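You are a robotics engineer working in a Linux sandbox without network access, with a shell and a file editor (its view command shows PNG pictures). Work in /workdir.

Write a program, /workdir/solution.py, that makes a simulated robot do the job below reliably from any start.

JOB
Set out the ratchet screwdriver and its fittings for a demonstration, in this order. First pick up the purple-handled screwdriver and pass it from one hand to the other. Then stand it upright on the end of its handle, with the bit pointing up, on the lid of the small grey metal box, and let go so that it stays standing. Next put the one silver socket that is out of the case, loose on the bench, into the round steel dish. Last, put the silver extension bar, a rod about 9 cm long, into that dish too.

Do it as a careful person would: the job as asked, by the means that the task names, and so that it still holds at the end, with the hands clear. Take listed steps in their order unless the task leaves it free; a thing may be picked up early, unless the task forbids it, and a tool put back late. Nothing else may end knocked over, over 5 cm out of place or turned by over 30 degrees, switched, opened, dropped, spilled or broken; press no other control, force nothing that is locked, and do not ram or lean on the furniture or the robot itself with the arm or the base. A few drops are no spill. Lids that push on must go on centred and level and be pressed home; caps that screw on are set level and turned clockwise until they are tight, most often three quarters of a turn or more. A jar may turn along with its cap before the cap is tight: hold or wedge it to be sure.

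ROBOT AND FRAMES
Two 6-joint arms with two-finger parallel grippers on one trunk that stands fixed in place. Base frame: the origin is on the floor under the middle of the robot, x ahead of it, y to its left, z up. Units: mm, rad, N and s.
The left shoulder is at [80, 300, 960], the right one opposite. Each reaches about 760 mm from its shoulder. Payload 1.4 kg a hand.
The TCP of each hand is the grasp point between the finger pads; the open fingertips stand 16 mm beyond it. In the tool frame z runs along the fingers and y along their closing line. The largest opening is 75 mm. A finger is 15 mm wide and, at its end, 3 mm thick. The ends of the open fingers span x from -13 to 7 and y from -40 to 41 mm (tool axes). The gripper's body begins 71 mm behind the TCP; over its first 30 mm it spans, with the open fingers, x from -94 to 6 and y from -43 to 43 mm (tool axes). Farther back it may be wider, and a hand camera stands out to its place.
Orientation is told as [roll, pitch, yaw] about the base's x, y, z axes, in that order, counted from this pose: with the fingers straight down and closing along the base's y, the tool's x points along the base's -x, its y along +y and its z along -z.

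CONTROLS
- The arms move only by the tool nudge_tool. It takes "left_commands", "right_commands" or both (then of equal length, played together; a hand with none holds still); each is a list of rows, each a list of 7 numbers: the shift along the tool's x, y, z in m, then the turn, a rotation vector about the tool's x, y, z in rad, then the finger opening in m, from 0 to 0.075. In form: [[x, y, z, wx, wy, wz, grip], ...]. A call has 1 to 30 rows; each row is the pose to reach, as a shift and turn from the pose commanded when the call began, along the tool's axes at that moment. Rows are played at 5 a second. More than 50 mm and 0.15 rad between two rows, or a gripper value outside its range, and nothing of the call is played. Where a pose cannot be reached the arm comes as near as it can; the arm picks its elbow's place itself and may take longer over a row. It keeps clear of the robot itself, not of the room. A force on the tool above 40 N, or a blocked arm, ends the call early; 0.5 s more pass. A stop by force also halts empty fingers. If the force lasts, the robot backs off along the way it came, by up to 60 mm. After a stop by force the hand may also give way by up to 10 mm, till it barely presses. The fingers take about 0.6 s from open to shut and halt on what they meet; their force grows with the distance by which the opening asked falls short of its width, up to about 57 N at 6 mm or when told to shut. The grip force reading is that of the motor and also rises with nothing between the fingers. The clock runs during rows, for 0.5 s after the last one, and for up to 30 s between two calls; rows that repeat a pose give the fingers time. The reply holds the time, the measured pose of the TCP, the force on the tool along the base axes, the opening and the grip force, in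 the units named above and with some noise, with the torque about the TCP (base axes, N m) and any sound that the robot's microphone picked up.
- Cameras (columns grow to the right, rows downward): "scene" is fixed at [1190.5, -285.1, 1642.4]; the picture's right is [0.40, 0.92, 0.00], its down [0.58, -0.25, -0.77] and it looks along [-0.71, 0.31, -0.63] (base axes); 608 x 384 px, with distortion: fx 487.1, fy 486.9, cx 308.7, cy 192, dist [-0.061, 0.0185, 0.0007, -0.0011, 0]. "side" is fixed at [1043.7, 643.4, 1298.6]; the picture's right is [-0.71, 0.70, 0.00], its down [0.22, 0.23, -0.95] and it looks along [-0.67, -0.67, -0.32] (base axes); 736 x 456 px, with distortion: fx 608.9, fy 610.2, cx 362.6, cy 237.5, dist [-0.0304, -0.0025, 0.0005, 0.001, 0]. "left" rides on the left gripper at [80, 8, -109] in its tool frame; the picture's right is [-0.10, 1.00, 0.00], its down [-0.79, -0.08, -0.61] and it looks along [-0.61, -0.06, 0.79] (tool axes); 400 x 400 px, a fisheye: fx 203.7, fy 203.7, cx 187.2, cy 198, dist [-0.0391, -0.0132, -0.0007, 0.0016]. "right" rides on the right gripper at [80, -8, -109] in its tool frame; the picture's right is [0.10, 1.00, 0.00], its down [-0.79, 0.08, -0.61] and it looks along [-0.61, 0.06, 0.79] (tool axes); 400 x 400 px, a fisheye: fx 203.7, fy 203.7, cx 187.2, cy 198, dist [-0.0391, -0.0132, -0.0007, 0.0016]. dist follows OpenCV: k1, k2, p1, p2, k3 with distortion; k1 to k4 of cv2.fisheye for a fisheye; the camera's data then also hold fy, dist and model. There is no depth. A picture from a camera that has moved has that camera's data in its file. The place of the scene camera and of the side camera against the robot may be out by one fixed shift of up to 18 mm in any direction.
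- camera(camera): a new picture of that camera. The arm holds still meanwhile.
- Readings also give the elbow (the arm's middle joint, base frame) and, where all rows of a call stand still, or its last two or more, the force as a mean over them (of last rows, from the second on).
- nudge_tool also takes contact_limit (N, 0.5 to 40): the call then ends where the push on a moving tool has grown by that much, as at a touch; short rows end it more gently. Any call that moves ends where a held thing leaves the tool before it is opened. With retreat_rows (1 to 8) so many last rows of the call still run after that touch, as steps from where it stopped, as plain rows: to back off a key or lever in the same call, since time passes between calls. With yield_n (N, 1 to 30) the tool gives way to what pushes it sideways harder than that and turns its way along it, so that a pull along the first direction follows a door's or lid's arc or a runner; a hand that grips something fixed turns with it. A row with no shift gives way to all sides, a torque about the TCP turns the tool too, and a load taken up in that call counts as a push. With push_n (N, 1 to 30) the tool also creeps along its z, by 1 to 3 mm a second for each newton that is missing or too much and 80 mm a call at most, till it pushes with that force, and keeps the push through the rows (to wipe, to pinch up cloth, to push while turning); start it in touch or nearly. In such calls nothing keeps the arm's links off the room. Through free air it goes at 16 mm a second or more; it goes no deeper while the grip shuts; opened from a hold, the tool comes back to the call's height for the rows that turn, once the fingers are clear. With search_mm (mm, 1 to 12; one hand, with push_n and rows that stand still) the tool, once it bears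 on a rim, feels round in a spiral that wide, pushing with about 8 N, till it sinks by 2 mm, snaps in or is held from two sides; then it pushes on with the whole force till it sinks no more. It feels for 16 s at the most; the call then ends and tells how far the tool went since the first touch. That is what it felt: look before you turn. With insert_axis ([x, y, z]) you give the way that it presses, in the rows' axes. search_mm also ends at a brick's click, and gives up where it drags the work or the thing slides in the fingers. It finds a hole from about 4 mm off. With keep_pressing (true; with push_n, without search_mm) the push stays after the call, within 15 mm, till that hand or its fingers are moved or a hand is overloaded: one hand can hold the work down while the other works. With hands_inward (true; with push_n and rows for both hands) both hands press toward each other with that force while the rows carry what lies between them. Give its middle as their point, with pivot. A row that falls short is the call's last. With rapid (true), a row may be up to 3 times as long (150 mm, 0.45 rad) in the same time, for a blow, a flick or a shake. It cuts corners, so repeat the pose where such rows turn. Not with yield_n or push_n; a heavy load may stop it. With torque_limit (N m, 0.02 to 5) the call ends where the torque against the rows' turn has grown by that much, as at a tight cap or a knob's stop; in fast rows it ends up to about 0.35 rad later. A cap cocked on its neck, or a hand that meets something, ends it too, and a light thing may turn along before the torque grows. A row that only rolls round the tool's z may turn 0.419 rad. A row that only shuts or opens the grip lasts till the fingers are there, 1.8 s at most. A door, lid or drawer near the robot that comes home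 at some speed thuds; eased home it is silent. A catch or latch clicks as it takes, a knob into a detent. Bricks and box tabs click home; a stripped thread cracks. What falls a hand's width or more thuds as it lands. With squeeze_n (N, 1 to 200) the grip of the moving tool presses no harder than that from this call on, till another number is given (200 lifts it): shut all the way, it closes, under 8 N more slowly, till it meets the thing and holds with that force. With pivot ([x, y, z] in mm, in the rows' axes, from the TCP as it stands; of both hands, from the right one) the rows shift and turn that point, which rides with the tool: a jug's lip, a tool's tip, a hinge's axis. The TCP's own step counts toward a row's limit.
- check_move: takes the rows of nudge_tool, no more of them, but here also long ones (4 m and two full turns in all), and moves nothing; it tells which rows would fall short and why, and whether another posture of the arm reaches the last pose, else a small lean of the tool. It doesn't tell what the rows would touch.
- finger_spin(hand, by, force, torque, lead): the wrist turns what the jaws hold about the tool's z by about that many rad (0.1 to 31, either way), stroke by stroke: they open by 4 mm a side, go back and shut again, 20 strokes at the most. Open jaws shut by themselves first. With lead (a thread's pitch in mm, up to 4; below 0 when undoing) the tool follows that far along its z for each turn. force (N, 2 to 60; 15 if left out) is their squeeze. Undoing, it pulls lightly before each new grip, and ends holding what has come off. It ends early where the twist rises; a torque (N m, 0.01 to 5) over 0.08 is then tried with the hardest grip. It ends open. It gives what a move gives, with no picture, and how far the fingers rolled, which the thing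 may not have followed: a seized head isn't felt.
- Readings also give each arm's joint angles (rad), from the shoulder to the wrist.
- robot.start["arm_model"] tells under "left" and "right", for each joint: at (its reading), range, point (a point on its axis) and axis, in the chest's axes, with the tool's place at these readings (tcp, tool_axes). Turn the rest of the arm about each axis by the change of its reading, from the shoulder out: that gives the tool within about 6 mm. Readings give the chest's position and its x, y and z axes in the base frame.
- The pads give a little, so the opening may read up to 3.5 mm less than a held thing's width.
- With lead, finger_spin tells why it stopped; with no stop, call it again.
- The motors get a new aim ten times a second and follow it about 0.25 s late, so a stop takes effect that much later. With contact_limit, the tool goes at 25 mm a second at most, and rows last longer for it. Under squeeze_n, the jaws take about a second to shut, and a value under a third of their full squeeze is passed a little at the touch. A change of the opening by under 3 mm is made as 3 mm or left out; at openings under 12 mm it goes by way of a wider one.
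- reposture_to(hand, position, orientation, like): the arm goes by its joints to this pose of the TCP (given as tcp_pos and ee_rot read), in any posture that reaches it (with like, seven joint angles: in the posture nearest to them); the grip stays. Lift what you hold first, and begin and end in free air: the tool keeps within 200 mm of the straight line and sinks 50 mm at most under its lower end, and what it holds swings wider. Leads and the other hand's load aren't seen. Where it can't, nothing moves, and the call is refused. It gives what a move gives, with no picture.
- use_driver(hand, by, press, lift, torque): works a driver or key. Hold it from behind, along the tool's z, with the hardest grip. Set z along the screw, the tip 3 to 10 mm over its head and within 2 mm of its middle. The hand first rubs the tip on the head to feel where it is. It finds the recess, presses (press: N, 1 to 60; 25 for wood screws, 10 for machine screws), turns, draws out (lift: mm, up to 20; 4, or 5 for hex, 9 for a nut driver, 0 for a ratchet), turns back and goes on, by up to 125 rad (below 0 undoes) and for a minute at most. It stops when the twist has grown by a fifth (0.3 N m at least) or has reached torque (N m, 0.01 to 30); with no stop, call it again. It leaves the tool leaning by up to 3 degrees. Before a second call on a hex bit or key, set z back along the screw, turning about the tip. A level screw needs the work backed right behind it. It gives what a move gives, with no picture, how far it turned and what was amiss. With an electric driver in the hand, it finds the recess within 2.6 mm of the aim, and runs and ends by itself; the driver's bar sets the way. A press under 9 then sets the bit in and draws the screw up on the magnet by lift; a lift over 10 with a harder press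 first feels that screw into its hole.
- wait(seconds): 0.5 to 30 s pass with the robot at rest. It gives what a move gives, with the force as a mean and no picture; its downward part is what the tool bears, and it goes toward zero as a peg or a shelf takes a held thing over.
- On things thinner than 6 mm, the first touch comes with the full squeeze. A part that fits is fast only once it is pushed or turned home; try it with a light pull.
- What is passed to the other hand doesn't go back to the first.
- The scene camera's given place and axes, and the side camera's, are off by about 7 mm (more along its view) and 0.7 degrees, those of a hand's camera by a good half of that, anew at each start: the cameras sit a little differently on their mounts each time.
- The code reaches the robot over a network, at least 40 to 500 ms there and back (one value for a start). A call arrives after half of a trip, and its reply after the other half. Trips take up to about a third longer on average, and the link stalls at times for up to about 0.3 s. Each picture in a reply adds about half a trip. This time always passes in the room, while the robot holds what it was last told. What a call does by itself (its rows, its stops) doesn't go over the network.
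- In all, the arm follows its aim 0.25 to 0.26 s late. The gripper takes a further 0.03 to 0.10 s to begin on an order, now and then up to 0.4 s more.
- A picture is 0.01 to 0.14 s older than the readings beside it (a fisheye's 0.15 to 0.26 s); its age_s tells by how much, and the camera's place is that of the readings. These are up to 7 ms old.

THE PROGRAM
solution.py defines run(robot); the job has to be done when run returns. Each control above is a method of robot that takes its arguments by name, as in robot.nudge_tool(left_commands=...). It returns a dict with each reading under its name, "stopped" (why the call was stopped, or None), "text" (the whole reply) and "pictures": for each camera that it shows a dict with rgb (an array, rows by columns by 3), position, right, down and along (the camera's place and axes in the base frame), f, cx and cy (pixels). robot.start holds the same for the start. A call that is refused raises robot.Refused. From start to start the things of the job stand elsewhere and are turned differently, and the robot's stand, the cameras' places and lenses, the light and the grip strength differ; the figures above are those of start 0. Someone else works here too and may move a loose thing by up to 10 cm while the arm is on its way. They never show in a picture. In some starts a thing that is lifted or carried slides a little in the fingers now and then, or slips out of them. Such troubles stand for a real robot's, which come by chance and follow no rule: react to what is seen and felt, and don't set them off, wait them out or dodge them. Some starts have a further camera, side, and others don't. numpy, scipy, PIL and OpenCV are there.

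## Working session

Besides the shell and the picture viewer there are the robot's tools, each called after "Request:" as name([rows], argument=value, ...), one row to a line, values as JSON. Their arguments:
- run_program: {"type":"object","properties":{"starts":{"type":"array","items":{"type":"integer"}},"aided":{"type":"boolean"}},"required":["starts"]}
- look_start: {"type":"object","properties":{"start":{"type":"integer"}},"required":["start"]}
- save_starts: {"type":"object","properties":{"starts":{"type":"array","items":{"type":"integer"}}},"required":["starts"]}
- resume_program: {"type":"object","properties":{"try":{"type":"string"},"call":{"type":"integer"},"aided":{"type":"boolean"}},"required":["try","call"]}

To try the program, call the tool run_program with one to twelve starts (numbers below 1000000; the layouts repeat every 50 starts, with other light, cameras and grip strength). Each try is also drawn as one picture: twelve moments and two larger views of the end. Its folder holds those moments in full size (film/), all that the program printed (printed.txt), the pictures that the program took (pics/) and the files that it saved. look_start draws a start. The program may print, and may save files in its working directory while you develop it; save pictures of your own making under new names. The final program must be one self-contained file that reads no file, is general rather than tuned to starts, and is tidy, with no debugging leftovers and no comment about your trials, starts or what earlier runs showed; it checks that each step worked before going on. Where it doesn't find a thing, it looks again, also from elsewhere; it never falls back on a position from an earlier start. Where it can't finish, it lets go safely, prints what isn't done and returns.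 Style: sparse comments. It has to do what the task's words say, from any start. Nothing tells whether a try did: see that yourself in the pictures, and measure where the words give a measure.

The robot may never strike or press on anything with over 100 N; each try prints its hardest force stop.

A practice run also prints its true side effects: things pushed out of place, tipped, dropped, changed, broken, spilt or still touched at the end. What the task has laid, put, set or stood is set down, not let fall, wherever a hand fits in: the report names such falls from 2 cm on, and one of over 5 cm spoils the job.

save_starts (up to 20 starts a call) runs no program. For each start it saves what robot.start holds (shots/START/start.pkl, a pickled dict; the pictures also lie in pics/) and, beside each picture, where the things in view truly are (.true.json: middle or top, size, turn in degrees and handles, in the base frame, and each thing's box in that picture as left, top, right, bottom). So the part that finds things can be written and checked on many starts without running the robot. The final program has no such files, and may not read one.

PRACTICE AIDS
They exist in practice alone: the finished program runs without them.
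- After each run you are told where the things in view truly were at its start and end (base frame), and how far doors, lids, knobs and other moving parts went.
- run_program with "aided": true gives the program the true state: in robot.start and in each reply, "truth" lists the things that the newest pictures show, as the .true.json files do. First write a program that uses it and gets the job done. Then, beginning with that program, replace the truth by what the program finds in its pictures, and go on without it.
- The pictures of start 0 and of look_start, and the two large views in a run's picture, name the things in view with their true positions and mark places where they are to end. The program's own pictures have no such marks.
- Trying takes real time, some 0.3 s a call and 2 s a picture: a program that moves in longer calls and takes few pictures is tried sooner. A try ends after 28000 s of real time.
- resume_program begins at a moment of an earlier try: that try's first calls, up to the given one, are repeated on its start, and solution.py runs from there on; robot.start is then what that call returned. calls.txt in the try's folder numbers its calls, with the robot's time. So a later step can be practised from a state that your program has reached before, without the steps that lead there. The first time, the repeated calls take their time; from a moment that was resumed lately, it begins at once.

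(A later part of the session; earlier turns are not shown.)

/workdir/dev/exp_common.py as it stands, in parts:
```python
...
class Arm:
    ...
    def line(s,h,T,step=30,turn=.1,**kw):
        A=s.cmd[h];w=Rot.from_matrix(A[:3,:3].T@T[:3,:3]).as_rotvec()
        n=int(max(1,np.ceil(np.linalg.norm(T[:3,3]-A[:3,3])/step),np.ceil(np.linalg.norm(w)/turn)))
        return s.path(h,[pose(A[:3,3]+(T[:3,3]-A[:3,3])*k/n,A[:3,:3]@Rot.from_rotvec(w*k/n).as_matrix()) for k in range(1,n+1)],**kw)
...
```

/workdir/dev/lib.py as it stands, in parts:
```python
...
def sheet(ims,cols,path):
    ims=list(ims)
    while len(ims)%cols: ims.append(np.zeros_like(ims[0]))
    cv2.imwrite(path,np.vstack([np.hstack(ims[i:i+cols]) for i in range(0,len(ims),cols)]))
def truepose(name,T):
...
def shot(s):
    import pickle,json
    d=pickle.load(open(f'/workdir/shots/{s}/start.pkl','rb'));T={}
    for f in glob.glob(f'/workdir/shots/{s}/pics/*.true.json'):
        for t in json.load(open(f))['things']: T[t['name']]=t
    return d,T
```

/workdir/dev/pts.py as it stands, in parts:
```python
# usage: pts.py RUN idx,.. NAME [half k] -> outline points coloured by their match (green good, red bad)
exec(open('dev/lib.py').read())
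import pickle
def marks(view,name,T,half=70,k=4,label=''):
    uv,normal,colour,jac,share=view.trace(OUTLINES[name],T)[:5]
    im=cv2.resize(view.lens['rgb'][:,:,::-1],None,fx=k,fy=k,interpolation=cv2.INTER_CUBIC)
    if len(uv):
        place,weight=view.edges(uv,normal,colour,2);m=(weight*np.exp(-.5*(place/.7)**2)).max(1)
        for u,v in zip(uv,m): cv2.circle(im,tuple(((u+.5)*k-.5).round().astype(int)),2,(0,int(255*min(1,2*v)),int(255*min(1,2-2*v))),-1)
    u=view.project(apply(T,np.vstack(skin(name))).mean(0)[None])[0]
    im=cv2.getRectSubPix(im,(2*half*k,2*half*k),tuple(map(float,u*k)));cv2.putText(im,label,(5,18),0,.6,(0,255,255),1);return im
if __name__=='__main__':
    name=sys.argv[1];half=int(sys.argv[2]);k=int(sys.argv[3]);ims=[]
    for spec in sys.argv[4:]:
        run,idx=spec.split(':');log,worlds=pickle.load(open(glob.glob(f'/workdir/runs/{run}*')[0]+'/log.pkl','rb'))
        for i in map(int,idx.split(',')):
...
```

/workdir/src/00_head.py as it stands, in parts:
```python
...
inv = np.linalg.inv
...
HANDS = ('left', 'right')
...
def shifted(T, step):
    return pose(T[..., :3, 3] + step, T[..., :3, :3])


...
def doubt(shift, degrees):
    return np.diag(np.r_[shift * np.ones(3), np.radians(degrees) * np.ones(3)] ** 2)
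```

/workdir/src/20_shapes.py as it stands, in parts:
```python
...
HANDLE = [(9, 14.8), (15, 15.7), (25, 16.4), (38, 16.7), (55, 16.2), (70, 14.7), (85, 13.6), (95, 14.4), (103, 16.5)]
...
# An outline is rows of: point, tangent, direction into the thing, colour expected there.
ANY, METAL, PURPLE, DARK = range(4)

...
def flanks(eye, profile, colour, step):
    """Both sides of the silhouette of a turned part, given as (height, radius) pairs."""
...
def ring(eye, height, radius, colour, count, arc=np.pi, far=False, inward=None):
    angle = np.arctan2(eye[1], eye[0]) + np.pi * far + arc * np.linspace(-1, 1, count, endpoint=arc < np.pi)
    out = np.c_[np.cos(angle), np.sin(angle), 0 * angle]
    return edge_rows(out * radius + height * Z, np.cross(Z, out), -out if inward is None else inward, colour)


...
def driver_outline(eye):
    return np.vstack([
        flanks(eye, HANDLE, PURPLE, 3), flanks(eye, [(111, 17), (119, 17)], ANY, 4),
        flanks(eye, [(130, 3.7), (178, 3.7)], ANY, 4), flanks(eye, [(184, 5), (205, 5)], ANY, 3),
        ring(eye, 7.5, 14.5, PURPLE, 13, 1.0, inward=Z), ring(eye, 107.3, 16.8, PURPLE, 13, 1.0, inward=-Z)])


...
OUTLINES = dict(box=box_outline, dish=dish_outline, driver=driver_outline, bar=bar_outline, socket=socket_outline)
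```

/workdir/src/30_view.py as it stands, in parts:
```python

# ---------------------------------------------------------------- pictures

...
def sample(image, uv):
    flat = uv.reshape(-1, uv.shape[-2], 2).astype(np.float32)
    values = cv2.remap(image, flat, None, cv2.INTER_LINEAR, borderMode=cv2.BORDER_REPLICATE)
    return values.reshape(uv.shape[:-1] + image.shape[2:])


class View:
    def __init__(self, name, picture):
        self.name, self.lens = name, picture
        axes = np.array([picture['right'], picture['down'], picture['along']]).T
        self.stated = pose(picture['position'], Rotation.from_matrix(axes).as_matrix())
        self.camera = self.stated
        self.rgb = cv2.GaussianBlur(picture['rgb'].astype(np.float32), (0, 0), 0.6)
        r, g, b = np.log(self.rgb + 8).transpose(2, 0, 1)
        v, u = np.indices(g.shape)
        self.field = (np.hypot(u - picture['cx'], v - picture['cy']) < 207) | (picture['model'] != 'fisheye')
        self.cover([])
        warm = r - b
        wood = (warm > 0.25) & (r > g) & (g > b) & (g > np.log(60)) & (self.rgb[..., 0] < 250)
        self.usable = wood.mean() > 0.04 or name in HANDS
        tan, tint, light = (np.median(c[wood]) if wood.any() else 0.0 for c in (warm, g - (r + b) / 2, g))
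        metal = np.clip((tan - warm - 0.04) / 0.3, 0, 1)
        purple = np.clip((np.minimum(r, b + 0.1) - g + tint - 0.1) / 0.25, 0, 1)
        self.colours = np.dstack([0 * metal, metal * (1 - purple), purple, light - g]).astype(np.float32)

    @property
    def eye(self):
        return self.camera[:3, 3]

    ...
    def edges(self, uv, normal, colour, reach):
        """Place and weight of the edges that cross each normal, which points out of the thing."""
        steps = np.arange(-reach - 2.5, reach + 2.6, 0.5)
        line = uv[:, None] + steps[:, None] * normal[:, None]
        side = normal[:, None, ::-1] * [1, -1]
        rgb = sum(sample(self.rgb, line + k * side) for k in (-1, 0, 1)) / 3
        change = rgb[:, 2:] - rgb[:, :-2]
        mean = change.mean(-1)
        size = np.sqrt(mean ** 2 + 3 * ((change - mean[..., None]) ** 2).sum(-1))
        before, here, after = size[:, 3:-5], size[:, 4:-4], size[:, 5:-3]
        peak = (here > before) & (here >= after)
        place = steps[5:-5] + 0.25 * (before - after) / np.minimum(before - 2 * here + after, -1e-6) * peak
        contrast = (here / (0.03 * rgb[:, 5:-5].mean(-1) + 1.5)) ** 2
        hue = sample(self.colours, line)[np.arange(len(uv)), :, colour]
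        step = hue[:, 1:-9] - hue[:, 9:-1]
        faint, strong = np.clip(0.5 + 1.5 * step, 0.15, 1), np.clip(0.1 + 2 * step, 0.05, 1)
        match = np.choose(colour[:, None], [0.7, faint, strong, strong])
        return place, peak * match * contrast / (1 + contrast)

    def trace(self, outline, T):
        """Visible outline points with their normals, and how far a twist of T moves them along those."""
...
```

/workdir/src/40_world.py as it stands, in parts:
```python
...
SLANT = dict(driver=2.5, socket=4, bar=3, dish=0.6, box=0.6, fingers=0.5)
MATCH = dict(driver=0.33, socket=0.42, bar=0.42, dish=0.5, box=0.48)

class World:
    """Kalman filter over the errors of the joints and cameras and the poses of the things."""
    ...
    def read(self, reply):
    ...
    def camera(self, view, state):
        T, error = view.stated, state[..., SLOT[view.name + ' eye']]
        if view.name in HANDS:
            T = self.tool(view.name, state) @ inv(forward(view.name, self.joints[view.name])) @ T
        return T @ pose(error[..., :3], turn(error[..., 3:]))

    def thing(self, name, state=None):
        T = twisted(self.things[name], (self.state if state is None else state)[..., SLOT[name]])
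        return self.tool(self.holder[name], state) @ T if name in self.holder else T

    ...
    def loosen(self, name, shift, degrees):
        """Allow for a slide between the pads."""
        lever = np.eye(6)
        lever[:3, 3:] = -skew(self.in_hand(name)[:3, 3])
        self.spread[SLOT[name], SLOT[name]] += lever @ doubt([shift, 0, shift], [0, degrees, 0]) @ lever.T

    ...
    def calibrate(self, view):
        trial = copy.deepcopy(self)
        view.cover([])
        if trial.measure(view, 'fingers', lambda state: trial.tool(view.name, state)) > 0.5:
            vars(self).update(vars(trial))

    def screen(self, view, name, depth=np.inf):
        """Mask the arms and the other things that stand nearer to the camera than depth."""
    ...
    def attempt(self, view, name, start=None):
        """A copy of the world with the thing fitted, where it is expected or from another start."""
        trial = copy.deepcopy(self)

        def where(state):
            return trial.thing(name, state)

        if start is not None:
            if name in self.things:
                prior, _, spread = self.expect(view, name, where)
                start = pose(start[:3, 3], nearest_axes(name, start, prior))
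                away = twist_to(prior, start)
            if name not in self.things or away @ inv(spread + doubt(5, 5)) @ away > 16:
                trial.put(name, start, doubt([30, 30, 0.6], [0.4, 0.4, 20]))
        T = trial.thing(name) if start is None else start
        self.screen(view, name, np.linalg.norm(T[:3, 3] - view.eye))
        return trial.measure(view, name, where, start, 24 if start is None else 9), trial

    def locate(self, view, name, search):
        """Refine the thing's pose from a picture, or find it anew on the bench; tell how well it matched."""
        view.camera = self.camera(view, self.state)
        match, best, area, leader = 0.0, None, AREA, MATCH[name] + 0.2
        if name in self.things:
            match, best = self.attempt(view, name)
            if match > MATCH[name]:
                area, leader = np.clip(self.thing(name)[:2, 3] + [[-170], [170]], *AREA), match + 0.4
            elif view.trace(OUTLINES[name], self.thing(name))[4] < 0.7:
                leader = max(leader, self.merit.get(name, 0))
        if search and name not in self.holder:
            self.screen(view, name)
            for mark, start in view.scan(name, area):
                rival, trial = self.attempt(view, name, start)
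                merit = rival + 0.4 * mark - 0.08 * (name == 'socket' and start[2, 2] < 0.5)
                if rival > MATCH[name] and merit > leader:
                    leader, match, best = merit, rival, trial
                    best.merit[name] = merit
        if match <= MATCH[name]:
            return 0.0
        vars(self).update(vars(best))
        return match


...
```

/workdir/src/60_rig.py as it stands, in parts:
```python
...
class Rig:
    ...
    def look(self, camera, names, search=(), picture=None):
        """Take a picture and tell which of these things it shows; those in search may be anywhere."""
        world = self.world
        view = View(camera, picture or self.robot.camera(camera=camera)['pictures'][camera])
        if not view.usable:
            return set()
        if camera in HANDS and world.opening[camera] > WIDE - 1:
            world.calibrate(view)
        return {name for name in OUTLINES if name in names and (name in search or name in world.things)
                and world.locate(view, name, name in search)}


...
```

View /tmp/show.png

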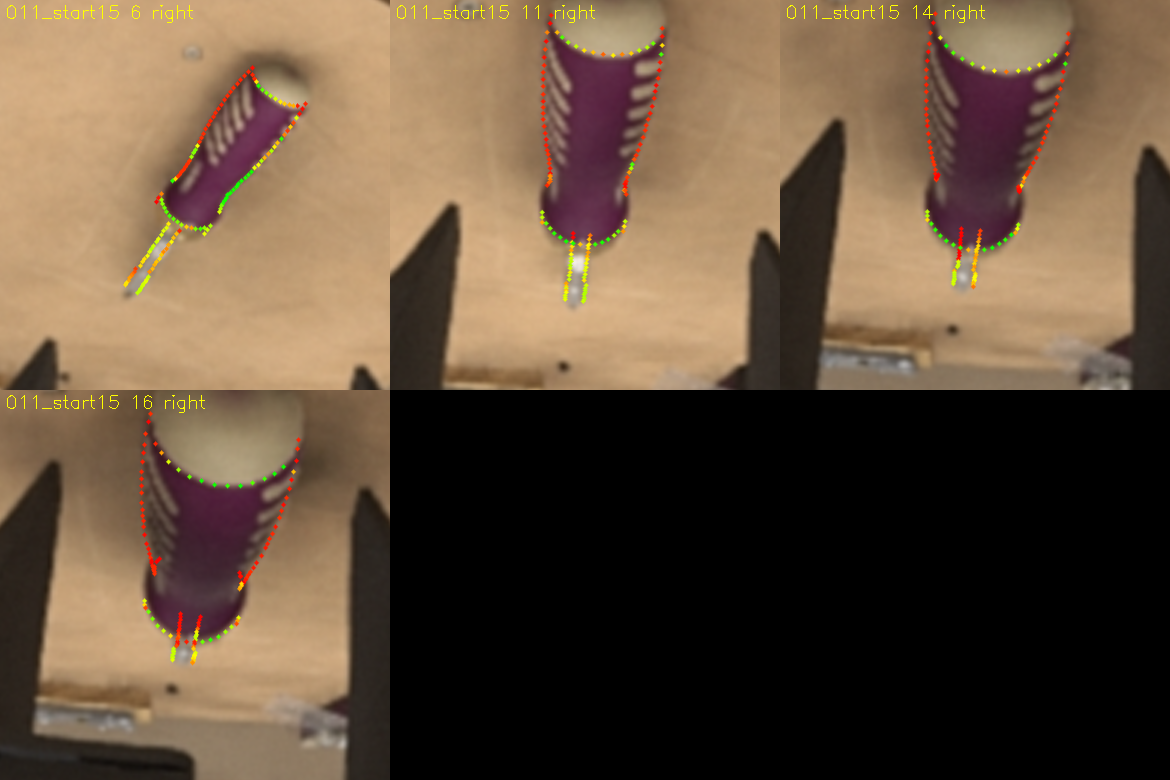

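```bash
cd /workdir; ls runs/*/ops.pkl; cat > dev/est.py <<'EOF'
# usage: est.py NAME RUN.. -> replay World ops with the current source, print matches and errors for NAME
exec(open('dev/lib.py').read())
import pickle
def replay(run,hook=None):
    d=glob.glob(f'/workdir/runs/{run}*')[0];log=pickle.load(open(d+'/log.pkl','rb'))[0];ops=pickle.load(open(d+'/ops.pkl','rb'))
    w=World();view=None;vi=None;out=[]
    for op,i,a in ops:
        r=log[i][2]
        if op=='read': w.read(r)
        elif op in('calibrate','locate'):
            if vi!=(i,a[0]): view=View(a[0],r['pictures'][a[0]]);vi=(i,a[0])
            if op=='calibrate': w.calibrate(view)
            elif a[1] in w.things or a[2]:
                truth={t['name']:t for t in r.get('truth',[])};U=truepose(a[1],truth)
                if hook: hook(w,view,a[1],U,i)
                m=w.locate(view,a[1],a[2]);T=w.thing(a[1]) if a[1] in w.things else None
                share=view.trace(OUTLINES[a[1]],T)[4] if T is not None else 0
                out.append(dict(i=i,cam=a[0],name=a[1],m=m,share=share,T=T,U=U,held=w.holder.get(a[1]),search=a[2]))
        elif op in('put','forget') or a[0] in w.things: getattr(w,op)(*a)
    return out
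if __name__=='__main__':
    name=sys.argv[1]
    for run in sys.argv[2:]:
        print(run)
        for o in replay(run):
            if o['name']==name and o['share']>.2:
                s=f"{o['i']:4d} {o['cam']:5s} {o['held'] or '-':5s} m {o['m']:.2f} sh {o['share']:.2f}"
                if o['U'] is not None:
                    s+=f" e {(o['T'][:3,3]-o['U'][:3,3]).round(1)}"
                    if name=='driver': s+=f" ax {np.degrees(o['T'][:3,2]-o['U'][:3,2]).round(1)}"
                print(s)
EOF
OMP_NUM_THREADS=1 python3 dev/est.py driver 011_start25 011_start1 > /tmp/before.txt; cp -r src /tmp/src_before
python3 - <<'EOF'
import re
p='/workdir/src/30_view.py';s=open(p).read()
s=s.replace("""        self.colours = np.dstack([0 * metal, metal * (1 - purple), purple, light - g]).astype(np.float32)
""","""        striped = cv2.dilate(purple, cv2.getStructuringElement(cv2.MORPH_ELLIPSE, (7, 7)))
        self.colours = np.dstack([striped, metal * (1 - purple), purple, light - g]).astype(np.float32)
""")
s=s.replace("""        hue = sample(self.colours, line)[np.arange(len(uv)), :, colour]
        step = hue[:, 1:-9] - hue[:, 9:-1]
        faint, strong = np.clip(0.5 + 1.5 * step, 0.15, 1), np.clip(0.1 + 2 * step, 0.05, 1)
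        match = np.choose(colour[:, None], [0.7, faint, strong, strong])
""","""        across = np.where(colour == STRIPED, 5, 2)[:, None, None]
        inner, outer = (sample(self.colours, line[:, 5:-5] + k * normal[:, None]) for k in (-2, across))
        step = (inner - outer)[np.arange(len(uv)), :, colour % ANY]
        faint, strong = np.clip(0.5 + 1.5 * step, 0.15, 1), np.clip(0.1 + 2 * step, 0.05, 1)
        match = np.choose(colour[:, None], [strong, faint, strong, strong, 0.7])
""")
open(p,'w').write(s)
p='/workdir/src/20_shapes.py';s=open(p).read()
s=s.replace("ANY, METAL, PURPLE, DARK = range(4)","STRIPED, METAL, PURPLE, DARK, ANY = range(5)")
s=s.replace("""    return np.vstack([
        flanks(eye, HANDLE, PURPLE, 3), flanks(eye, [(111, 17), (119, 17)], ANY, 4),
        flanks(eye, [(130, 3.7), (178, 3.7)], ANY, 4), flanks(eye, [(184, 5), (205, 5)], ANY, 3),
        ring(eye, 7.5, 14.5, PURPLE, 13, 1.0, inward=Z), ring(eye, 107.3, 16.8, PURPLE, 13, 1.0, inward=-Z)])
""","""    rows = np.vstack([
        flanks(eye, HANDLE, STRIPED, 3), flanks(eye, [(111, 17), (119, 17)], ANY, 4),
        flanks(eye, [(130, 3.7), (178, 3.7)], ANY, 4), flanks(eye, [(184, 5), (205, 5)], ANY, 3),
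        ring(eye, 7.5, 14.5, PURPLE, 13, 1.0, inward=Z), ring(eye, 107.3, 16.8, PURPLE, 13, 1.0, inward=-Z)])
    for height, radius in (*HANDLE, (107, 16.5), (121, 17)):
        way = (height - rows[:, 2:3]) / (eye[2] - rows[:, 2:3])
        crossing = np.linalg.norm(rows[:, :2] + way * (eye[:2] - rows[:, :2]), axis=1)
        rows = rows[(way[:, 0] < 0.01) | (way[:, 0] > 1) | (crossing > radius - 0.3)]
    return rows
""")
open(p,'w').write(s)
EOF
OMP_NUM_THREADS=1 python3 dev/est.py driver 011_start25 011_start1 > /tmp/after.txt; paste <(cut -c1-75 /tmp/before.txt) <(cut -c18-80 /tmp/after.txt) | column -t -s$'\t'
```

```text
runs/009_start4/ops.pkl
runs/010_start0/ops.pkl
runs/010_start15/ops.pkl
runs/010_start25/ops.pkl
runs/010_start4/ops.pkl
runs/011_start1/ops.pkl
runs/011_start15/ops.pkl
runs/011_start25/ops.pklbash: column: command not found
```

```bash
cd /workdir; cat > dev/cmp.py <<'EOF'
import sys,re
A,B=[open(f).read().split('\n') for f in sys.argv[1:3]]
sq=lambda l:re.sub(r' +',' ',l).replace('[ ','[').replace(' ]',']')
run='';b={}
for l in B:
    if 'start' in l: run=l
    elif l: b[run,l[:10]]=l
for l in A:
    if 'start' in l: run=l;print(l)
    elif l: print(sq(l).ljust(72),'|',sq(b.get((run,l[:10]),'')[17:]))
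EOF
python3 dev/cmp.py /tmp/before.txt /tmp/after.txt
```

```text
011_start25
 0 scene - m 0.47 sh 1.00 e [-8.2 13.2 -0.1] ax [-0. -0.2 0.2]           | m 0.61 sh 1.00 e [-6.2 14. -0.1] ax [-0. -0.3 0.2]
 0 side - m 0.68 sh 1.00 e [-4.9 12.8 -0.1] ax [-0. -0.3 0.2]            | m 0.70 sh 1.00 e [-5.8 13. -0.1] ax [-0. -0.3 0.2]
 5 left - m 0.54 sh 1.00 e [5.2 3.5 -0.1] ax [-0. -0.5 0.4]              | m 0.68 sh 1.00 e [4.9 3.8 -0.] ax [-0. -0.4 0.3]
 6 right - m 0.62 sh 1.00 e [-4.1 -4.2 -0.1] ax [-0. -1. 0.3]            | m 0.69 sh 1.00 e [-4.6 -3.8 -0.1] ax [-0. -0.9 0.3]
 7 scene - m 0.46 sh 1.00 e [-5.1 -4.7 -0.1] ax [-0. -0.7 0.4]           | m 0.63 sh 1.00 e [-5.5 -4.1 -0.] ax [-0. -0.7 0.3]
 8 side - m 0.69 sh 1.00 e [-5.1 -4.7 -0.1] ax [-0. -0.7 0.3]            | m 0.71 sh 1.00 e [-5.5 -4.1 -0.] ax [-0. -0.7 0.3]
 11 right - m 0.49 sh 1.00 e [-10.6 -3.8 -0.1] ax [-0. -0.8 0.3]         | m 0.59 sh 1.00 e [-11.4 -2.9 -0.1] ax [-0. -0.8 0.3]
 15 right - m 0.39 sh 1.00 e [-10.2 -3.7 -0.1] ax [-0. -0.9 0.3]         | m 0.57 sh 1.00 e [-10.9 -3. -0.1] ax [-0. -0.8 0.3]
 18 right - m 0.36 sh 1.00 e [-9.1 -3.7 -0.1] ax [-0. -0.9 0.4]          | m 0.55 sh 1.00 e [-9.8 -2.9 -0.1] ax [-0. -0.8 0.3]
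 24 right right m 0.35 sh 0.83 e [-11.4 -3. -1.1] ax [-0. -0.4 -0.2]     | m 0.58 sh 0.76 e [-14.6 -2.5 0.3] ax [0. -0.4 -0.7]
 28 right right m 0.38 sh 0.80 e [-6.8 -1.7 1.6] ax [-0.1 -1.5 0.1]      | m 0.58 sh 0.77 e [-10.2 -2.4 1.1] ax [0. -1.3 -0.]
 30 left right m 0.44 sh 0.91 e [-0.5 -2.7 2.5] ax [0. -0.7 -0.]         | m 0.61 sh 0.90 e [-2.1 -3.4 2.1] ax [0. -0.7 -0.1]
 33 left right m 0.40 sh 0.90 e [1.2 -6.6 1.9] ax [0.1 -1.3 -0.3]        | m 0.59 sh 0.90 e [-0.1 -4.1 2.2] ax [0.1 -0.9 -0.2]
 36 left right m 0.44 sh 0.77 e [3.6 -6.5 1.4] ax [-0. -1.7 0.1]         | m 0.58 sh 0.76 e [2.6 -4.8 1.6] ax [-0.1 -1.5 0.2]
 47 left left m 0.37 sh 0.56 e [9.4 -4.8 2.3] ax [0.2 -2.8 -0.5]         | m 0.54 sh 0.54 e [8.8 -3.2 2.4] ax [0.2 -2.9 -0.5]
 54 left left m 0.38 sh 0.59 e [6.6 -8.4 1.] ax [0.4 -0.7 0.]            | m 0.56 sh 0.57 e [4.3 -7.5 0.8] ax [0.3 -0.7 0.]
 56 right left m 0.76 sh 0.64 e [4.1 -9.2 1.9] ax [-0.3 -0. -0.]         | m 0.76 sh 0.66 e [1.9 -8.2 1.8] ax [-0.4 -0.1 -0.]
 62 right left m 0.41 sh 0.52 e [4.3 -9.3 0.] ax [-0.5 -0.2 0.]          | m 0.60 sh 0.52 e [2.1 -8.5 -0.4] ax [-0.5 -0.3 0.]
 67 right left m 0.50 sh 0.49 e [2.9 -9.5 0.1] ax [0.1 -0.2 0.]          | m 0.57 sh 0.48 e [0.8 -8.6 0.1] ax [0. -0.3 0.]
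 69 left left m 0.00 sh 0.47 e [3.1 -9.3 0.7] ax [-0.1 -0.7 0.]          | m 0.51 sh 0.44 e [1.5 -8.6 -0.6] ax [-0.6 -0.5 0.]
 70 right left m 0.48 sh 0.46 e [2.5 -9.1 1.2] ax [0.4 -1. -0.]          | m 0.55 sh 0.46 e [0.6 -8.2 0.5] ax [0.3 -1. -0.]
 75 right left m 0.50 sh 0.44 e [3.2 -8.5 -0.] ax [0.3 -0.7 0.]          | m 0.55 sh 0.43 e [1.3 -7.6 -0.2] ax [0.2 -0.6 0.]
 78 left - m 0.42 sh 0.86 e [3.7 -9.5 0.5] ax [0.5 -0.8 -0.]             | m 0.57 sh 0.86 e [2.8 -9. 0.4] ax [0.4 -0.6 -0.]
 79 right - m 0.67 sh 0.76 e [3.1 -9.3 0.4] ax [0.2 -0.6 -0.]            | m 0.69 sh 0.77 e [1.8 -8.3 0.3] ax [0.1 -0.5 -0.]
 85 right - m 0.60 sh 0.72 e [3.1 -9.8 0.8] ax [-0.3 -0.2 -0.]           | m 0.60 sh 0.72 e [1.7 -8.8 0.7] ax [-0.3 -0.2 -0.]
 88 right - m 0.80 sh 0.90 e [2.8 -9.9 0.8] ax [-0.2 -0.3 -0.]           | m 0.80 sh 0.90 e [1.3 -8.8 0.7] ax [-0.2 -0.2 -0.]
 90 right - m 0.79 sh 0.91 e [2.7 -9.9 0.8] ax [-0.1 -0.3 -0.]           | m 0.79 sh 0.90 e [1.2 -8.8 0.7] ax [-0.1 -0.3 -0.]
 97 right - m 0.75 sh 0.83 e [2.6 -10. 0.9] ax [-0.2 -0.3 -0.]           | m 0.76 sh 0.83 e [1.1 -8.9 0.7] ax [-0.1 -0.2 -0.]
011_start1
 0 side - m 0.65 sh 1.00 e [-16.8 4.2 -0.2] ax [-0. 0.1 0.2]             | m 0.67 sh 1.00 e [-15.8 3.5 -0.1] ax [-0. -0. 0.2]
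 5 left - m 0.47 sh 1.00 e [-11.3 2.5 -0.1] ax [-0. -1.5 0.3]            | m 0.55 sh 1.00 e [-10.6 1.8 -0.1] ax [-0. -1.3 0.3]
 6 right - m 0.54 sh 1.00 e [-5.3 -1.2 -0.2] ax [-0. -0.5 0.3]           | m 0.63 sh 1.00 e [-5.3 -1.1 -0.2] ax [-0. -0.5 0.3]
 8 side - m 0.62 sh 1.00 e [-6.5 -1.6 -0.2] ax [-0. -0.5 0.3]            | m 0.65 sh 1.00 e [-6.4 -1.5 -0.2] ax [-0. -0.5 0.3]
 11 right - m 0.41 sh 1.00 e [-0.9 -1.9 -0.2] ax [-0. -0.5 0.4]          | m 0.53 sh 1.00 e [-0.9 -1.8 -0.2] ax [-0. -0.4 0.3]
 14 right - m 0.35 sh 1.00 e [0.6 -1.7 -0.2] ax [-0. -0.6 0.4]           | m 0.50 sh 1.00 e [0.9 -1.6 -0.2] ax [-0. -0.5 0.4]
 16 right - m 0.00 sh 1.00 e [0.3 -1.6 -0.2] ax [-0. -0.6 0.4]           | m 0.51 sh 1.00 e [1.1 -1.5 -0.2] ax [-0. -0.6 0.3]
 22 side - m 0.64 sh 1.00 e [-0.6 -2.1 -0.2] ax [-0. 0.2 0.2]            | m 0.66 sh 1.00 e [0.1 -1.9 -0.2] ax [-0. 0.1 0.2]
 25 right - m 0.41 sh 1.00 e [1.6 -2.9 -0.1] ax [-0. -0.3 0.3]           | m 0.53 sh 1.00 e [1.8 -2.6 -0.1] ax [-0. -0.4 0.3]
 28 right - m 0.34 sh 1.00 e [1.9 -2.6 -0.1] ax [-0. -0.5 0.3]           | m 0.50 sh 1.00 e [2.2 -2.4 -0.1] ax [-0. -0.5 0.3]
 30 right - m 0.35 sh 1.00 e [60.6 -2.9 0.1] ax [-0. 0. 0.2]             | m 0.51 sh 1.00 e [2.2 -2.1 -0.1] ax [-0. -0.6 0.3]
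 36 side - m 0.64 sh 1.00 e [0.7 -2.7 -0.2] ax [-0. 0.1 0.2]             | m 0.66 sh 1.00 e [2. -2.2 -0.1] ax [-0. -0.5 0.3]
 39 right - m 0.42 sh 1.00 e [2. -3. -0.1] ax [-0. -0.3 0.2]             | m 0.51 sh 1.00 e [2.6 -2.6 -0.1] ax [-0. -0.6 0.3]
 42 right - m 0.35 sh 1.00 e [2.3 -2.6 -0.1] ax [-0. -0.5 0.3]           | m 0.50 sh 1.00 e [2.8 -2.4 -0.1] ax [-0. -0.6 0.3]
 44 right - m 0.00 sh 1.00 e [2. -2.5 -0.1] ax [-0. -0.5 0.2]            | m 0.51 sh 1.00 e [2.8 -2.3 -0.1] ax [-0. -0.7 0.3]
 50 side - m 0.63 sh 1.00 e [0.7 -2.6 -0.2] ax [-0. 0.2 0.2]             | m 0.65 sh 1.00 e [1.3 -2.5 -0.2] ax [-0. 0.2 0.2]
 53 right - m 0.42 sh 1.00 e [2.4 -3.3 -0.1] ax [-0. -0.3 0.3]           | m 0.52 sh 1.00 e [2.8 -3. -0.1] ax [-0. -0.4 0.3]
 56 right - m 0.34 sh 1.00 e [2.7 -3. -0.] ax [-0. -0.5 0.3]             | m 0.48 sh 1.00 e [3. -2.8 -0.] ax [-0. -0.5 0.3]
 58 right - m 0.00 sh 1.00 e [2.6 -2.9 -0.1] ax [-0. -0.5 0.3]           | m 0.50 sh 1.00 e [3.1 -2.7 -0.] ax [-0. -0.6 0.3]
 64 side - m 0.63 sh 1.00 e [1.4 -3. -0.2] ax [-0. 0.1 0.2]              | m 0.65 sh 1.00 e [1.9 -2.8 -0.2] ax [-0. 0.1 0.2]
 67 right - m 0.43 sh 1.00 e [2.7 -3.5 -0.1] ax [-0. -0.4 0.3]           | m 0.53 sh 1.00 e [3.4 -3.5 -0.1] ax [-0. -0.5 0.3]
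 70 right - m 0.35 sh 1.00 e [2.7 -3. -0.1] ax [-0. -0.6 0.3]            | m 0.50 sh 1.00 e [3.5 -3.1 -0.1] ax [-0. -0.6 0.3]
 72 right - m 0.00 sh 1.00 e [2.3 -2.7 -0.1] ax [-0. -0.6 0.3]           | m 0.52 sh 1.00 e [3.4 -2.7 -0.1] ax [-0. -0.7 0.3]
```

```bash
cd /workdir; sed -i "s#glob.glob(f'/workdir/runs/{run}\*')\[0\]#sorted(glob.glob(f'/workdir/runs/{run}*'))[0]#g" dev/*.py; grep -l "runs/{run}" dev/*.py; cat > dev/t_false.py <<'EOF'
# usage: t_false.py RUN.. -> match levels of true fits and of fits from a displaced prior
exec(open('dev/est.py').read().split("if __name__")[0])
rng=np.random.default_rng(1);false={n:[] for n in OUTLINES};true={n:[] for n in OUTLINES}
def hook(w,view,name,U,i):
    if name not in w.things or name in w.holder or view.name not in HANDS: return
    view.camera=w.camera(view,w.state)
    m,t=w.attempt(view,name)
    if m==0: return
    true[name].append((m,run,i))
    for _ in range(2):
        v=copy.deepcopy(w);a=rng.uniform(0,6.3);d=rng.uniform(15,100)
        if name=='driver' and rng.random()<.5: a=rng.choice([0,np.pi])
        v.things[name]=shifted(v.things[name],d*np.array([np.cos(a),np.sin(a),0]))
        m,t2=v.attempt(view,name)
        cam=lambda x:inv(x.camera(view,x.state))@x.thing(name)
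        if m and np.linalg.norm(cam(t2)[:3,3]-cam(t)[:3,3])>8: false[name].append((m,run,i,round(d)))
for run in sys.argv[1:]: replay(run,hook)
for n in OUTLINES:
    print(n,'true',len(true[n]),np.percentile([x[0] for x in true[n]],[0,2,5,10,25,50]),[(round(x[0],2),*x[1:]) for x in sorted(true[n])[:6]])
    print('   false',len(false[n]),np.percentile([x[0] for x in false[n]],[50,75,90,95,98,100]),[(round(x[0],2),*x[1:]) for x in sorted(false[n])[-5:]])
EOF
cat dev/t_static.py | head -40; time OMP_NUM_THREADS=1 python3 dev/t_false.py 011_start25 011_start1 011_start15 010_start0 010_start4 010_start15
```

```text
dev/camerr.py
dev/est.py
dev/logs.py
dev/pts.py
dev/replay.py
dev/show.py
dev/tr.py
dev/zoom.py
exec(open('dev/lib.py').read())
import time
for k in MATCH: MATCH[k]=.2
for s in range(30):
    d,T=shot(s);line=f'{s:2d}';t0=time.time()
    for c in('scene','side'):
        w=World();w.read(d);v=View(c,d['pictures'][c]);line+=' ||'
        if not v.usable: continue
        for n in('box','dish','driver','bar','socket'):
            m=w.locate(v,n);tp=truepose(n,T)
            e=np.linalg.norm(w.thing(n)[:3,3]-tp[:3,3]) if m else 0
            ang=np.degrees(np.arccos(np.clip(w.thing(n)[:3,2]@tp[:3,2],-1,1))) if m else 0
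            line+=f' {n[:2]} {m:.2f} {e:3.0f}'+('!' if e>45 else 'r' if ang>20 else ' ')
    print(line,'%.1fs'%(time.time()-t0),flush=True)
box true 84 [0.19 0.33 0.53 0.55 0.59 0.67] [(0.19, '011_start25', 30), (0.3, '010_start0', 8), (0.34, '011_start25', 33), (0.53, '010_start4', 63), (0.53, '010_start0', 60), (0.54, '010_start0', 84)]
   false 139 [0.22 0.34 0.48 0.57 0.69 0.74] [(0.68, '010_start0', 33, 28), (0.69, '011_start25', 97, 29), (0.71, '011_start25', 6, 39), (0.73, '011_start25', 6, 37), (0.74, '011_start1', 6, 18)]
dish true 177 [0.09 0.43 0.49 0.57 0.67 0.77] [(0.09, '011_start25', 102), (0.12, '011_start25', 101), (0.3, '010_start0', 75), (0.42, '010_start0', 137), (0.43, '011_start25', 88), (0.43, '010_start4', 123)]
   false 324 [0.35 0.48 0.65 0.72 0.8  0.85] [(0.81, '010_start15', 13, 20), (0.81, '010_start0', 174, 63), (0.82, '011_start1', 124, 19), (0.85, '011_start1', 53, 23), (0.85, '011_start1', 53, 21)]
driver true 64 [0.28 0.48 0.5  0.5  0.53 0.57] [(0.28, '010_start0', 8), (0.48, '011_start15', 56), (0.49, '010_start0', 19), (0.5, '011_start15', 58), (0.5, '011_start15', 28), (0.5, '011_start15', 42)]
   false 125 [0.13 0.24 0.46 0.5  0.56 0.68] [(0.54, '011_start25', 5, 17), (0.56, '011_start25', 78, 27), (0.56, '010_start15', 7, 30), (0.63, '010_start0', 7, 17), (0.68, '010_start0', 87, 29)]
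bar true 124 [0.34 0.41 0.52 0.59 0.65 0.74] [(0.34, '010_start4', 102), (0.35, '010_start4', 101), (0.41, '010_start4', 89), (0.42, '010_start4', 111), (0.5, '010_start0', 152), (0.5, '010_start4', 117)]
   false 229 [0.06 0.2  0.35 0.5  0.61 0.82] [(0.61, '011_start25', 6, 18), (0.63, '010_start0', 51, 17), (0.65, '011_start1', 133, 43), (0.78, '011_start15', 67, 29), (0.82, '011_start15', 14, 26)]
socket true 93 [0.11 0.42 0.49 0.55 0.61 0.7 ] [(0.11, '011_start1', 87), (0.27, '011_start25', 146), (0.44, '011_start25', 47), (0.45, '010_start15', 138), (0.47, '010_start15', 136), (0.51, '011_start1', 45)]
   false 175 [0.05 0.09 0.14 0.23 0.42 0.6 ] [(0.42, '010_start15', 16, 44), (0.42, '011_start25', 146, 98), (0.45, '010_start15', 125, 85), (0.58, '010_start4', 53, 53), (0.6, '010_start15', 73, 19)]
real	2m27.529s
user	2m26.379s
sys	0m0.821s
```

```bash
cd /workdir; grep -nE "TEXT|Trouble|^ *\[" runs/010_start15/trace.txt | grep -v "stops so far" | cut -c1-170; echo; for r in 011_start25 011_start1 010_start0 010_start4 010_start15; do grep -E "slide .* x[3-4] " runs/$r/trace.txt | sed -E 's/ +/ /g; s/lag \[[^]]*\]//' | cut -c1-130; done
```

```text
1:[0 t0] begin
12:[8 t14] set_driver
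13: [8 t14] find driver
16: [10 t14] pick right driver
27:  [19 t30] seize right driver
31: [23 t36] hand_over right
34:   TEXT stopped in row 8 (right hand): the held thing left the tool; the commanded pose is now the measured one ['heard: thud', 'stopped in row 8 (right hand): the hel
35:Trouble: the driver has left the right hand.
36:[25 t41] recover
40:[29 t48] set_driver
41: [29 t48] find driver
44: [31 t48] pick right driver
55:  [41 t65] seize right driver
57:   TEXT stopped in row 7 (right hand): the held thing left the tool; the commanded pose is now the measured one ['stopped in row 7 (right hand): the held thing left th
58:Trouble: the driver has left the right hand.
59:[43 t70] recover
64:[48 t78] set_driver
65: [48 t78] find driver
68: [50 t78] pick right driver
79:  [63 t99] seize right driver
83: [67 t104] hand_over right
99:  [82 t134] seize left driver
106: [90 t146] stand left
133:  [122 t203] release left driver
138:[126 t208] stow socket
139: [126 t208] find socket
143: [128 t208] pick left socket
155:  [140 t240] seize left socket
159: [144 t245] deliver left socket
170:  [154 t263] release left socket
174:[157 t268] stow bar
175: [157 t268] find bar
179: [159 t268] pick left bar
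190:  [175 t293] seize left bar
194: [179 t298] deliver left bar
205:  [191 t318] release left bar
209:[194 t322] recover

 . slide left x4 to [ 524. -128. 992.] err [-1.2 0.6 -2.5] [ 0.4 0.6 -0.2]  w 75.0 F [-0. -0. 0.]
 . slide left x4 to [ 485. -12. 1041.] err [ 0.3 -0.2 -1.2] [0.2 0.2 0.1]  w 30.9 F [-2. 1. -4.]
 . slide left x3 to [ 485. -12. 1031.] err [ 0.2 0.6 -1. ] [-0.1 -0.1 0.1]  w 30.9 F [-0. 0. 0.]
 . slide right x4 to [ 360. -233. 920.] err [1.2 0.3 0.1] [-0.2 -0.4 0.2]  w 39.9 F [-1. -0. 1.]
 . slide right x4 to [729. -72. 972.] err [ 0.7 -0.7 12.6] [ 0.2 -1.2 -0.1]  w 16.4 F [-5. -2. -2.]
 . slide right x4 to [734. -71. 951.] err [-2.5 -1.3 -0.1] [-0.3 0.9 -0. ]  w 16.4 F [ 3. 2. -0.]
 . slide right x3 to [ 588. -237. 919.] err [-0. -0.3 -1.2] [-0.1 0.2 -0. ]  w 30.4 F [2. 1. 3.]
 . slide right x4 to [ 390. -301. 919.] err [ 0.8 -0.7 0.9] [-0.1 -0.3 0. ]  w 75.0 F [-3. 0. 3.]
 . slide left x4 to [ 441. 193. 1026.] err [-0.4 0.1 -2.5] [0. 0.3 0.1]  w 32.5 F [ 0. 1. -4.]
 . slide left x4 to [ 442. 192. 1026.] err [ 0.3 -0.5 -0.8] [-0.2 -0. -0.3]  w 32.5 F [-1. -0. -0.]
 . slide left x3 to [508. 73. 946.] err [-0. -0.4 -0.3] [-0.3 0.2 0. ]  w 40.0 F [-5. 1. -1.]
 . slide left x4 to [544. -26. 945.] err [ 0.8 0.5 -1.1] [0.2 0.1 0.1]  w 30.5 F [-4. 2. -1.]
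 . slide left x3 to [556. 272. 933.] err [ 0.7 -1.1 -0.6] [-0.2 -0.3 -0. ]  w 10.2 F [-5. 0. -0.]
 . slide right x4 to [ 486. -348. 949.] err [-0.7 -0.4 -3.1] [-0. 0.3 -0.2]  w 74.9 F [ 0. 0. -1.]
 . slide right x3 to [ 491. -347. 932.] err [0.2 0.2 0.5] [-0. -0.3 0.1]  w 74.9 F [2. 0. 2.]
 . slide left x3 to [ 370. 5. 1025.] err [-0.6 -0.7 -0.8] [-0.2 0.3 0. ]  w 74.9 F [0. 0. 4.]
 . slide left x4 to [477. 160. 986.] err [-0.5 0.5 -1.3] [ 0.2 0.1 -0.1]  w 31.7 F [-1. 1. -1.]
 . slide left x4 to [477. 160. 979.] err [-1.4 0.2 -2.4] [0. 0.3 0. ]  w 31.7 F [-2. 2. -3.]
 . slide left x4 to [478. 159. 978.] err [ 0.6 -0.5 -0.6] [-0. -0. -0.]  w 31.7 F [ 1. 0. -3.]
 . slide left x3 to [700. 202. 952.] err [0.4 0.6 1.7] [ 0.1 -0.1 0. ]  w 16.8 F [ 0. -0. -0.]
 . slide right x4 to [587. -60. 961.] err [-0.5 -0.1 -2.2] [-0.3 0.3 0.1]  w 32.4 F [-2. 0. -2.]
 . slide right x4 to [591. -60. 945.] err [ 0.2 0.2 -1.3] [0. 0.1 0.2]  w 32.4 F [-6. -3. -2.]
 . slide right x4 to [574. -54. 918.] err [3.7 0.9 4.2] [ 0.4 -1.4 -0.2]  w 10.3 F [-3. 0. 2.]
 . slide left x3 to [570. -50. 946.] err [ 1. -0.7 -0.8] [-0. -0.1 -0. ]  w 30.7 F [-2. 2. -1.]
 . slide left x3 to [575. -52. 929.] err [ 1.3 0.1 -0.1] [-0.1 -0.4 -0.2]  w 30.7 F [-6. 4. -3.]
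 . slide left x4 to [673. 251. 953.] err [-2.1 0.2 -5. ] [-0.1 0.7 0.1]  w 10.1 F [-5. 1. -2.]
 . slide left x3 to [679. 251. 933.] err [-0. 0.9 -0.5] [-0.1 0.1 0.3]  w 10.1 F [-9. 2. -2.]
 . slide left x4 to [480. 174. 982.] err [ 0.6 -0.1 1. ] [-0. -0.4 -0.1]  w 30.4 F [ 0. -1. -0.]
 . slide left x3 to [728. 181. 963.] err [ 0. -0.3 -0.4] [-0.1 -0. -0.2]  w 16.4 F [-9. 2. -2.]
 . slide left x4 to [716. 161. 956.] err [-0.4 -0.1 -0. ] [ 0.1 -0. 0. ]  w 10.1 F [-10. 1. -3.]
 . slide right x4 to [ 508. -192. 931.] err [ 0.8 0.5 -1.9] [ 0. 0.1 -0.1]  w 74.9 F [4. 0. 2.]
 . slide left x3 to [ 428. 17. 1057.] err [ 0. -0.7 0.7] [-0.1 -0.2 -0.1]  w 74.9 F [-0. -0. -0.]
 . slide left x3 to [ 425. 16. 1072.] err [1.3 0.3 1.2] [-0.2 -0.3 0.3]  w 31.2 F [ 2. -1. -2.]
 . slide left x4 to [426. 201. 998.] err [-0.1 0.3 -1.4] [ 0.2 0.1 -0.1]  w 31.2 F [-2. -1. -3.]
 . slide left x4 to [427. 201. 988.] err [-0.3 -0.1 -2.4] [0.1 0.3 0. ]  w 31.2 F [ 2. 1. -2.]
 . slide left x4 to [427. 201. 982.] err [-0.4 -0.2 -1.5] [0.2 0.1 0.1]  w 31.2 F [-2. 1. -2.]
 . slide left x3 to [427. 201. 981.] err [ 0.1 -0.3 0.3] [-0.2 0. -0.1]  w 31.2 F [-2. -1. -3.]
 . slide left x4 to [541. -24. 928.] err [ 0.5 -0.2 -3.2] [ 0. 0.3 -0. ]  w 30.4 F [ 2. -3. 0.]
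 . slide left x4 to [544. -24. 919.] err [ 1.7 -1.6 4.9] [-0.6 -0.4 -0.1]  w 30.4 F [-3. 2. -0.]
 . slide left x4 to [602. 101. 936.] err [-0.8 1. 0.1] [ 0.2 -0.1 -0. ]  w 10.3 F [-4. 1. 0.]
```

```bash
cd /workdir; python3 - <<'EOF'
p='/workdir/src/40_world.py';s=open(p).read()
s=s.replace("MATCH = dict(driver=0.33,","MATCH = dict(driver=0.4,")
s=s.replace("doubt(5, 5)) @ away > 16","doubt(3, 3)) @ away > 16")
s=s.replace("""        if search and name not in self.holder:
""","""        if name in self.holder:
            slid = copy.deepcopy(self)
            slid.loosen(name, 9, 12)
            rival, trial = slid.attempt(view, name)
            if rival > max(match + 0.05, MATCH[name] + 0.08):
                match, best = rival, trial
        elif search:
""")
open(p,'w').write(s)
EOF
cat > dev/t_static.py <<'EOF'
exec(open('dev/lib.py').read())
import time
bad=0
for s in map(int,sys.argv[1:]):
    d,T=shot(s);line=f'{s:2d}'
    for c in('scene','side'):
        if c not in d['pictures']: continue
        w=World();w.read(d);v=View(c,d['pictures'][c]);line+=' ||'
        if not v.usable: continue
        for n in('box','dish','driver','bar','socket'):
            m=w.locate(v,n,True);tp=truepose(n,T)
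            e=np.linalg.norm(w.thing(n)[:3,3]-tp[:3,3]) if m else 0
            ang=np.degrees(np.arccos(np.clip(w.thing(n)[:3,2]@tp[:3,2],-1,1))) if m else 0
            if n=='driver' or not m or e>45 or ang>20: line+=f' {n[:2]} {m:.2f}'+(f'!{e:.0f}' if e>45 else 'r' if ang>20 else '')
    print(line,flush=True)
EOF
(OMP_NUM_THREADS=1 python3 dev/t_static.py $(seq 0 14) > /tmp/a.txt &  OMP_NUM_THREADS=1 python3 dev/t_static.py $(seq 15 29) > /tmp/b.txt; wait; cat /tmp/a.txt /tmp/b.txt)
```

```text
 0 || dr 0.60 || dr 0.75
 1 || dr 0.72 || dr 0.53
 2 || dr 0.68 || bo 0.00 dr 0.65 so 0.00
 3 || dr 0.63 || bo 0.00 dr 0.58
 4 || dr 0.61 ba 0.61r || bo 0.00 dr 0.48
 5 || dr 0.67 || dr 0.64 ba 0.59r
 6 || dr 0.58 || dr 0.75 so 0.00
 7 || dr 0.62 || dr 0.69
 8 || dr 0.72 ba 0.71r || dr 0.43 ba 0.84!306 so 0.00
 9 || dr 0.71 || dr 0.73
10 || dr 0.58 ba 0.61r || bo 0.00 dr 0.52
11 || dr 0.61 || dr 0.63
12 || dr 0.74 so 0.84!377 || dr 0.60
13 || dr 0.69 || dr 0.70
14 || dr 0.57 ba 0.55r so 0.91r || dr 0.73 so 0.00
15 || || bo 0.00 dr 0.67
16 || dr 0.73 || bo 0.00 dr 0.55
17 || dr 0.57 || dr 0.76 ba 0.84!546
18 || dr 0.75 ba 0.74r || dr 0.77 so 0.00
19 || dr 0.70 || bo 0.00 dr 0.50 ba 0.72r
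20 || dr 0.57 || bo 0.00 dr 0.67
21 || dr 0.59 || bo 0.00 dr 0.55
22 || dr 0.65 so 0.00 || bo 0.00 dr 0.48 so 0.00
23 || dr 0.69 ba 0.57r || dr 0.51 so 0.00
24 || dr 0.58 || dr 0.50 so 0.00
25 || dr 0.61 so 0.00 || dr 0.71 so 0.00
26 || dr 0.55 || dr 0.75 ba 0.59r
27 || dr 0.60 so 0.79!408 || dr 0.75 ba 0.60r
28 || dr 0.70 || dr 0.47 so 0.00
29 || dr 0.61 || dr 0.55
```

```bash
cd /workdir; cat > /tmp/t.py <<'EOF'
exec(open('dev/pts.py').read().split("if __name__")[0])
ims=[]
for s,c,name in((12,'scene','socket'),(27,'scene','socket'),(8,'side','bar'),(17,'side','bar')):
    d,T=shot(s);w=World();w.read(d);v=View(c,d['pictures'][c])
    for n in('box','dish','driver','bar','socket'):
        w.locate(v,n,True)
        if n==name: break
    print(s,w.thing(name)[:3,3],w.merit[name],truepose(name,T)[:3,3],[ (k,t['centre']) for k,t in T.items() if np.linalg.norm(np.array(t['centre'][:2])-w.thing(name)[:2,3])<60])
    w.screen(v,name,0);ims.append(marks(v,name,w.thing(name),30,5,f'{s} {c} {name}'));ims.append(marks(v,name,truepose(name,T),30,5,'true'))
sheet(ims,4,'/tmp/show.png')
EOF
OMP_NUM_THREADS=1 python3 /tmp/t.py
```

```text
12 [ 370.08 -421.57  908.99] 0.9534221124649048 [446.  -52.  912.5] []
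27 [412.85 282.22 912.51] 0.8991542458534241 [ 402.  -126.   912.5] []
8 [ 532.82 -411.5   905.84] 1.0171449 [ 624. -119.  906.] [('ratchet collar', [513.0, -400.0, 917.0]), ('magnetic bit holder', [560.0, -400.0, 919.0])]
17 [393.69 375.92 905.81] 0.93643916 [ 624. -119.  906.] []
```

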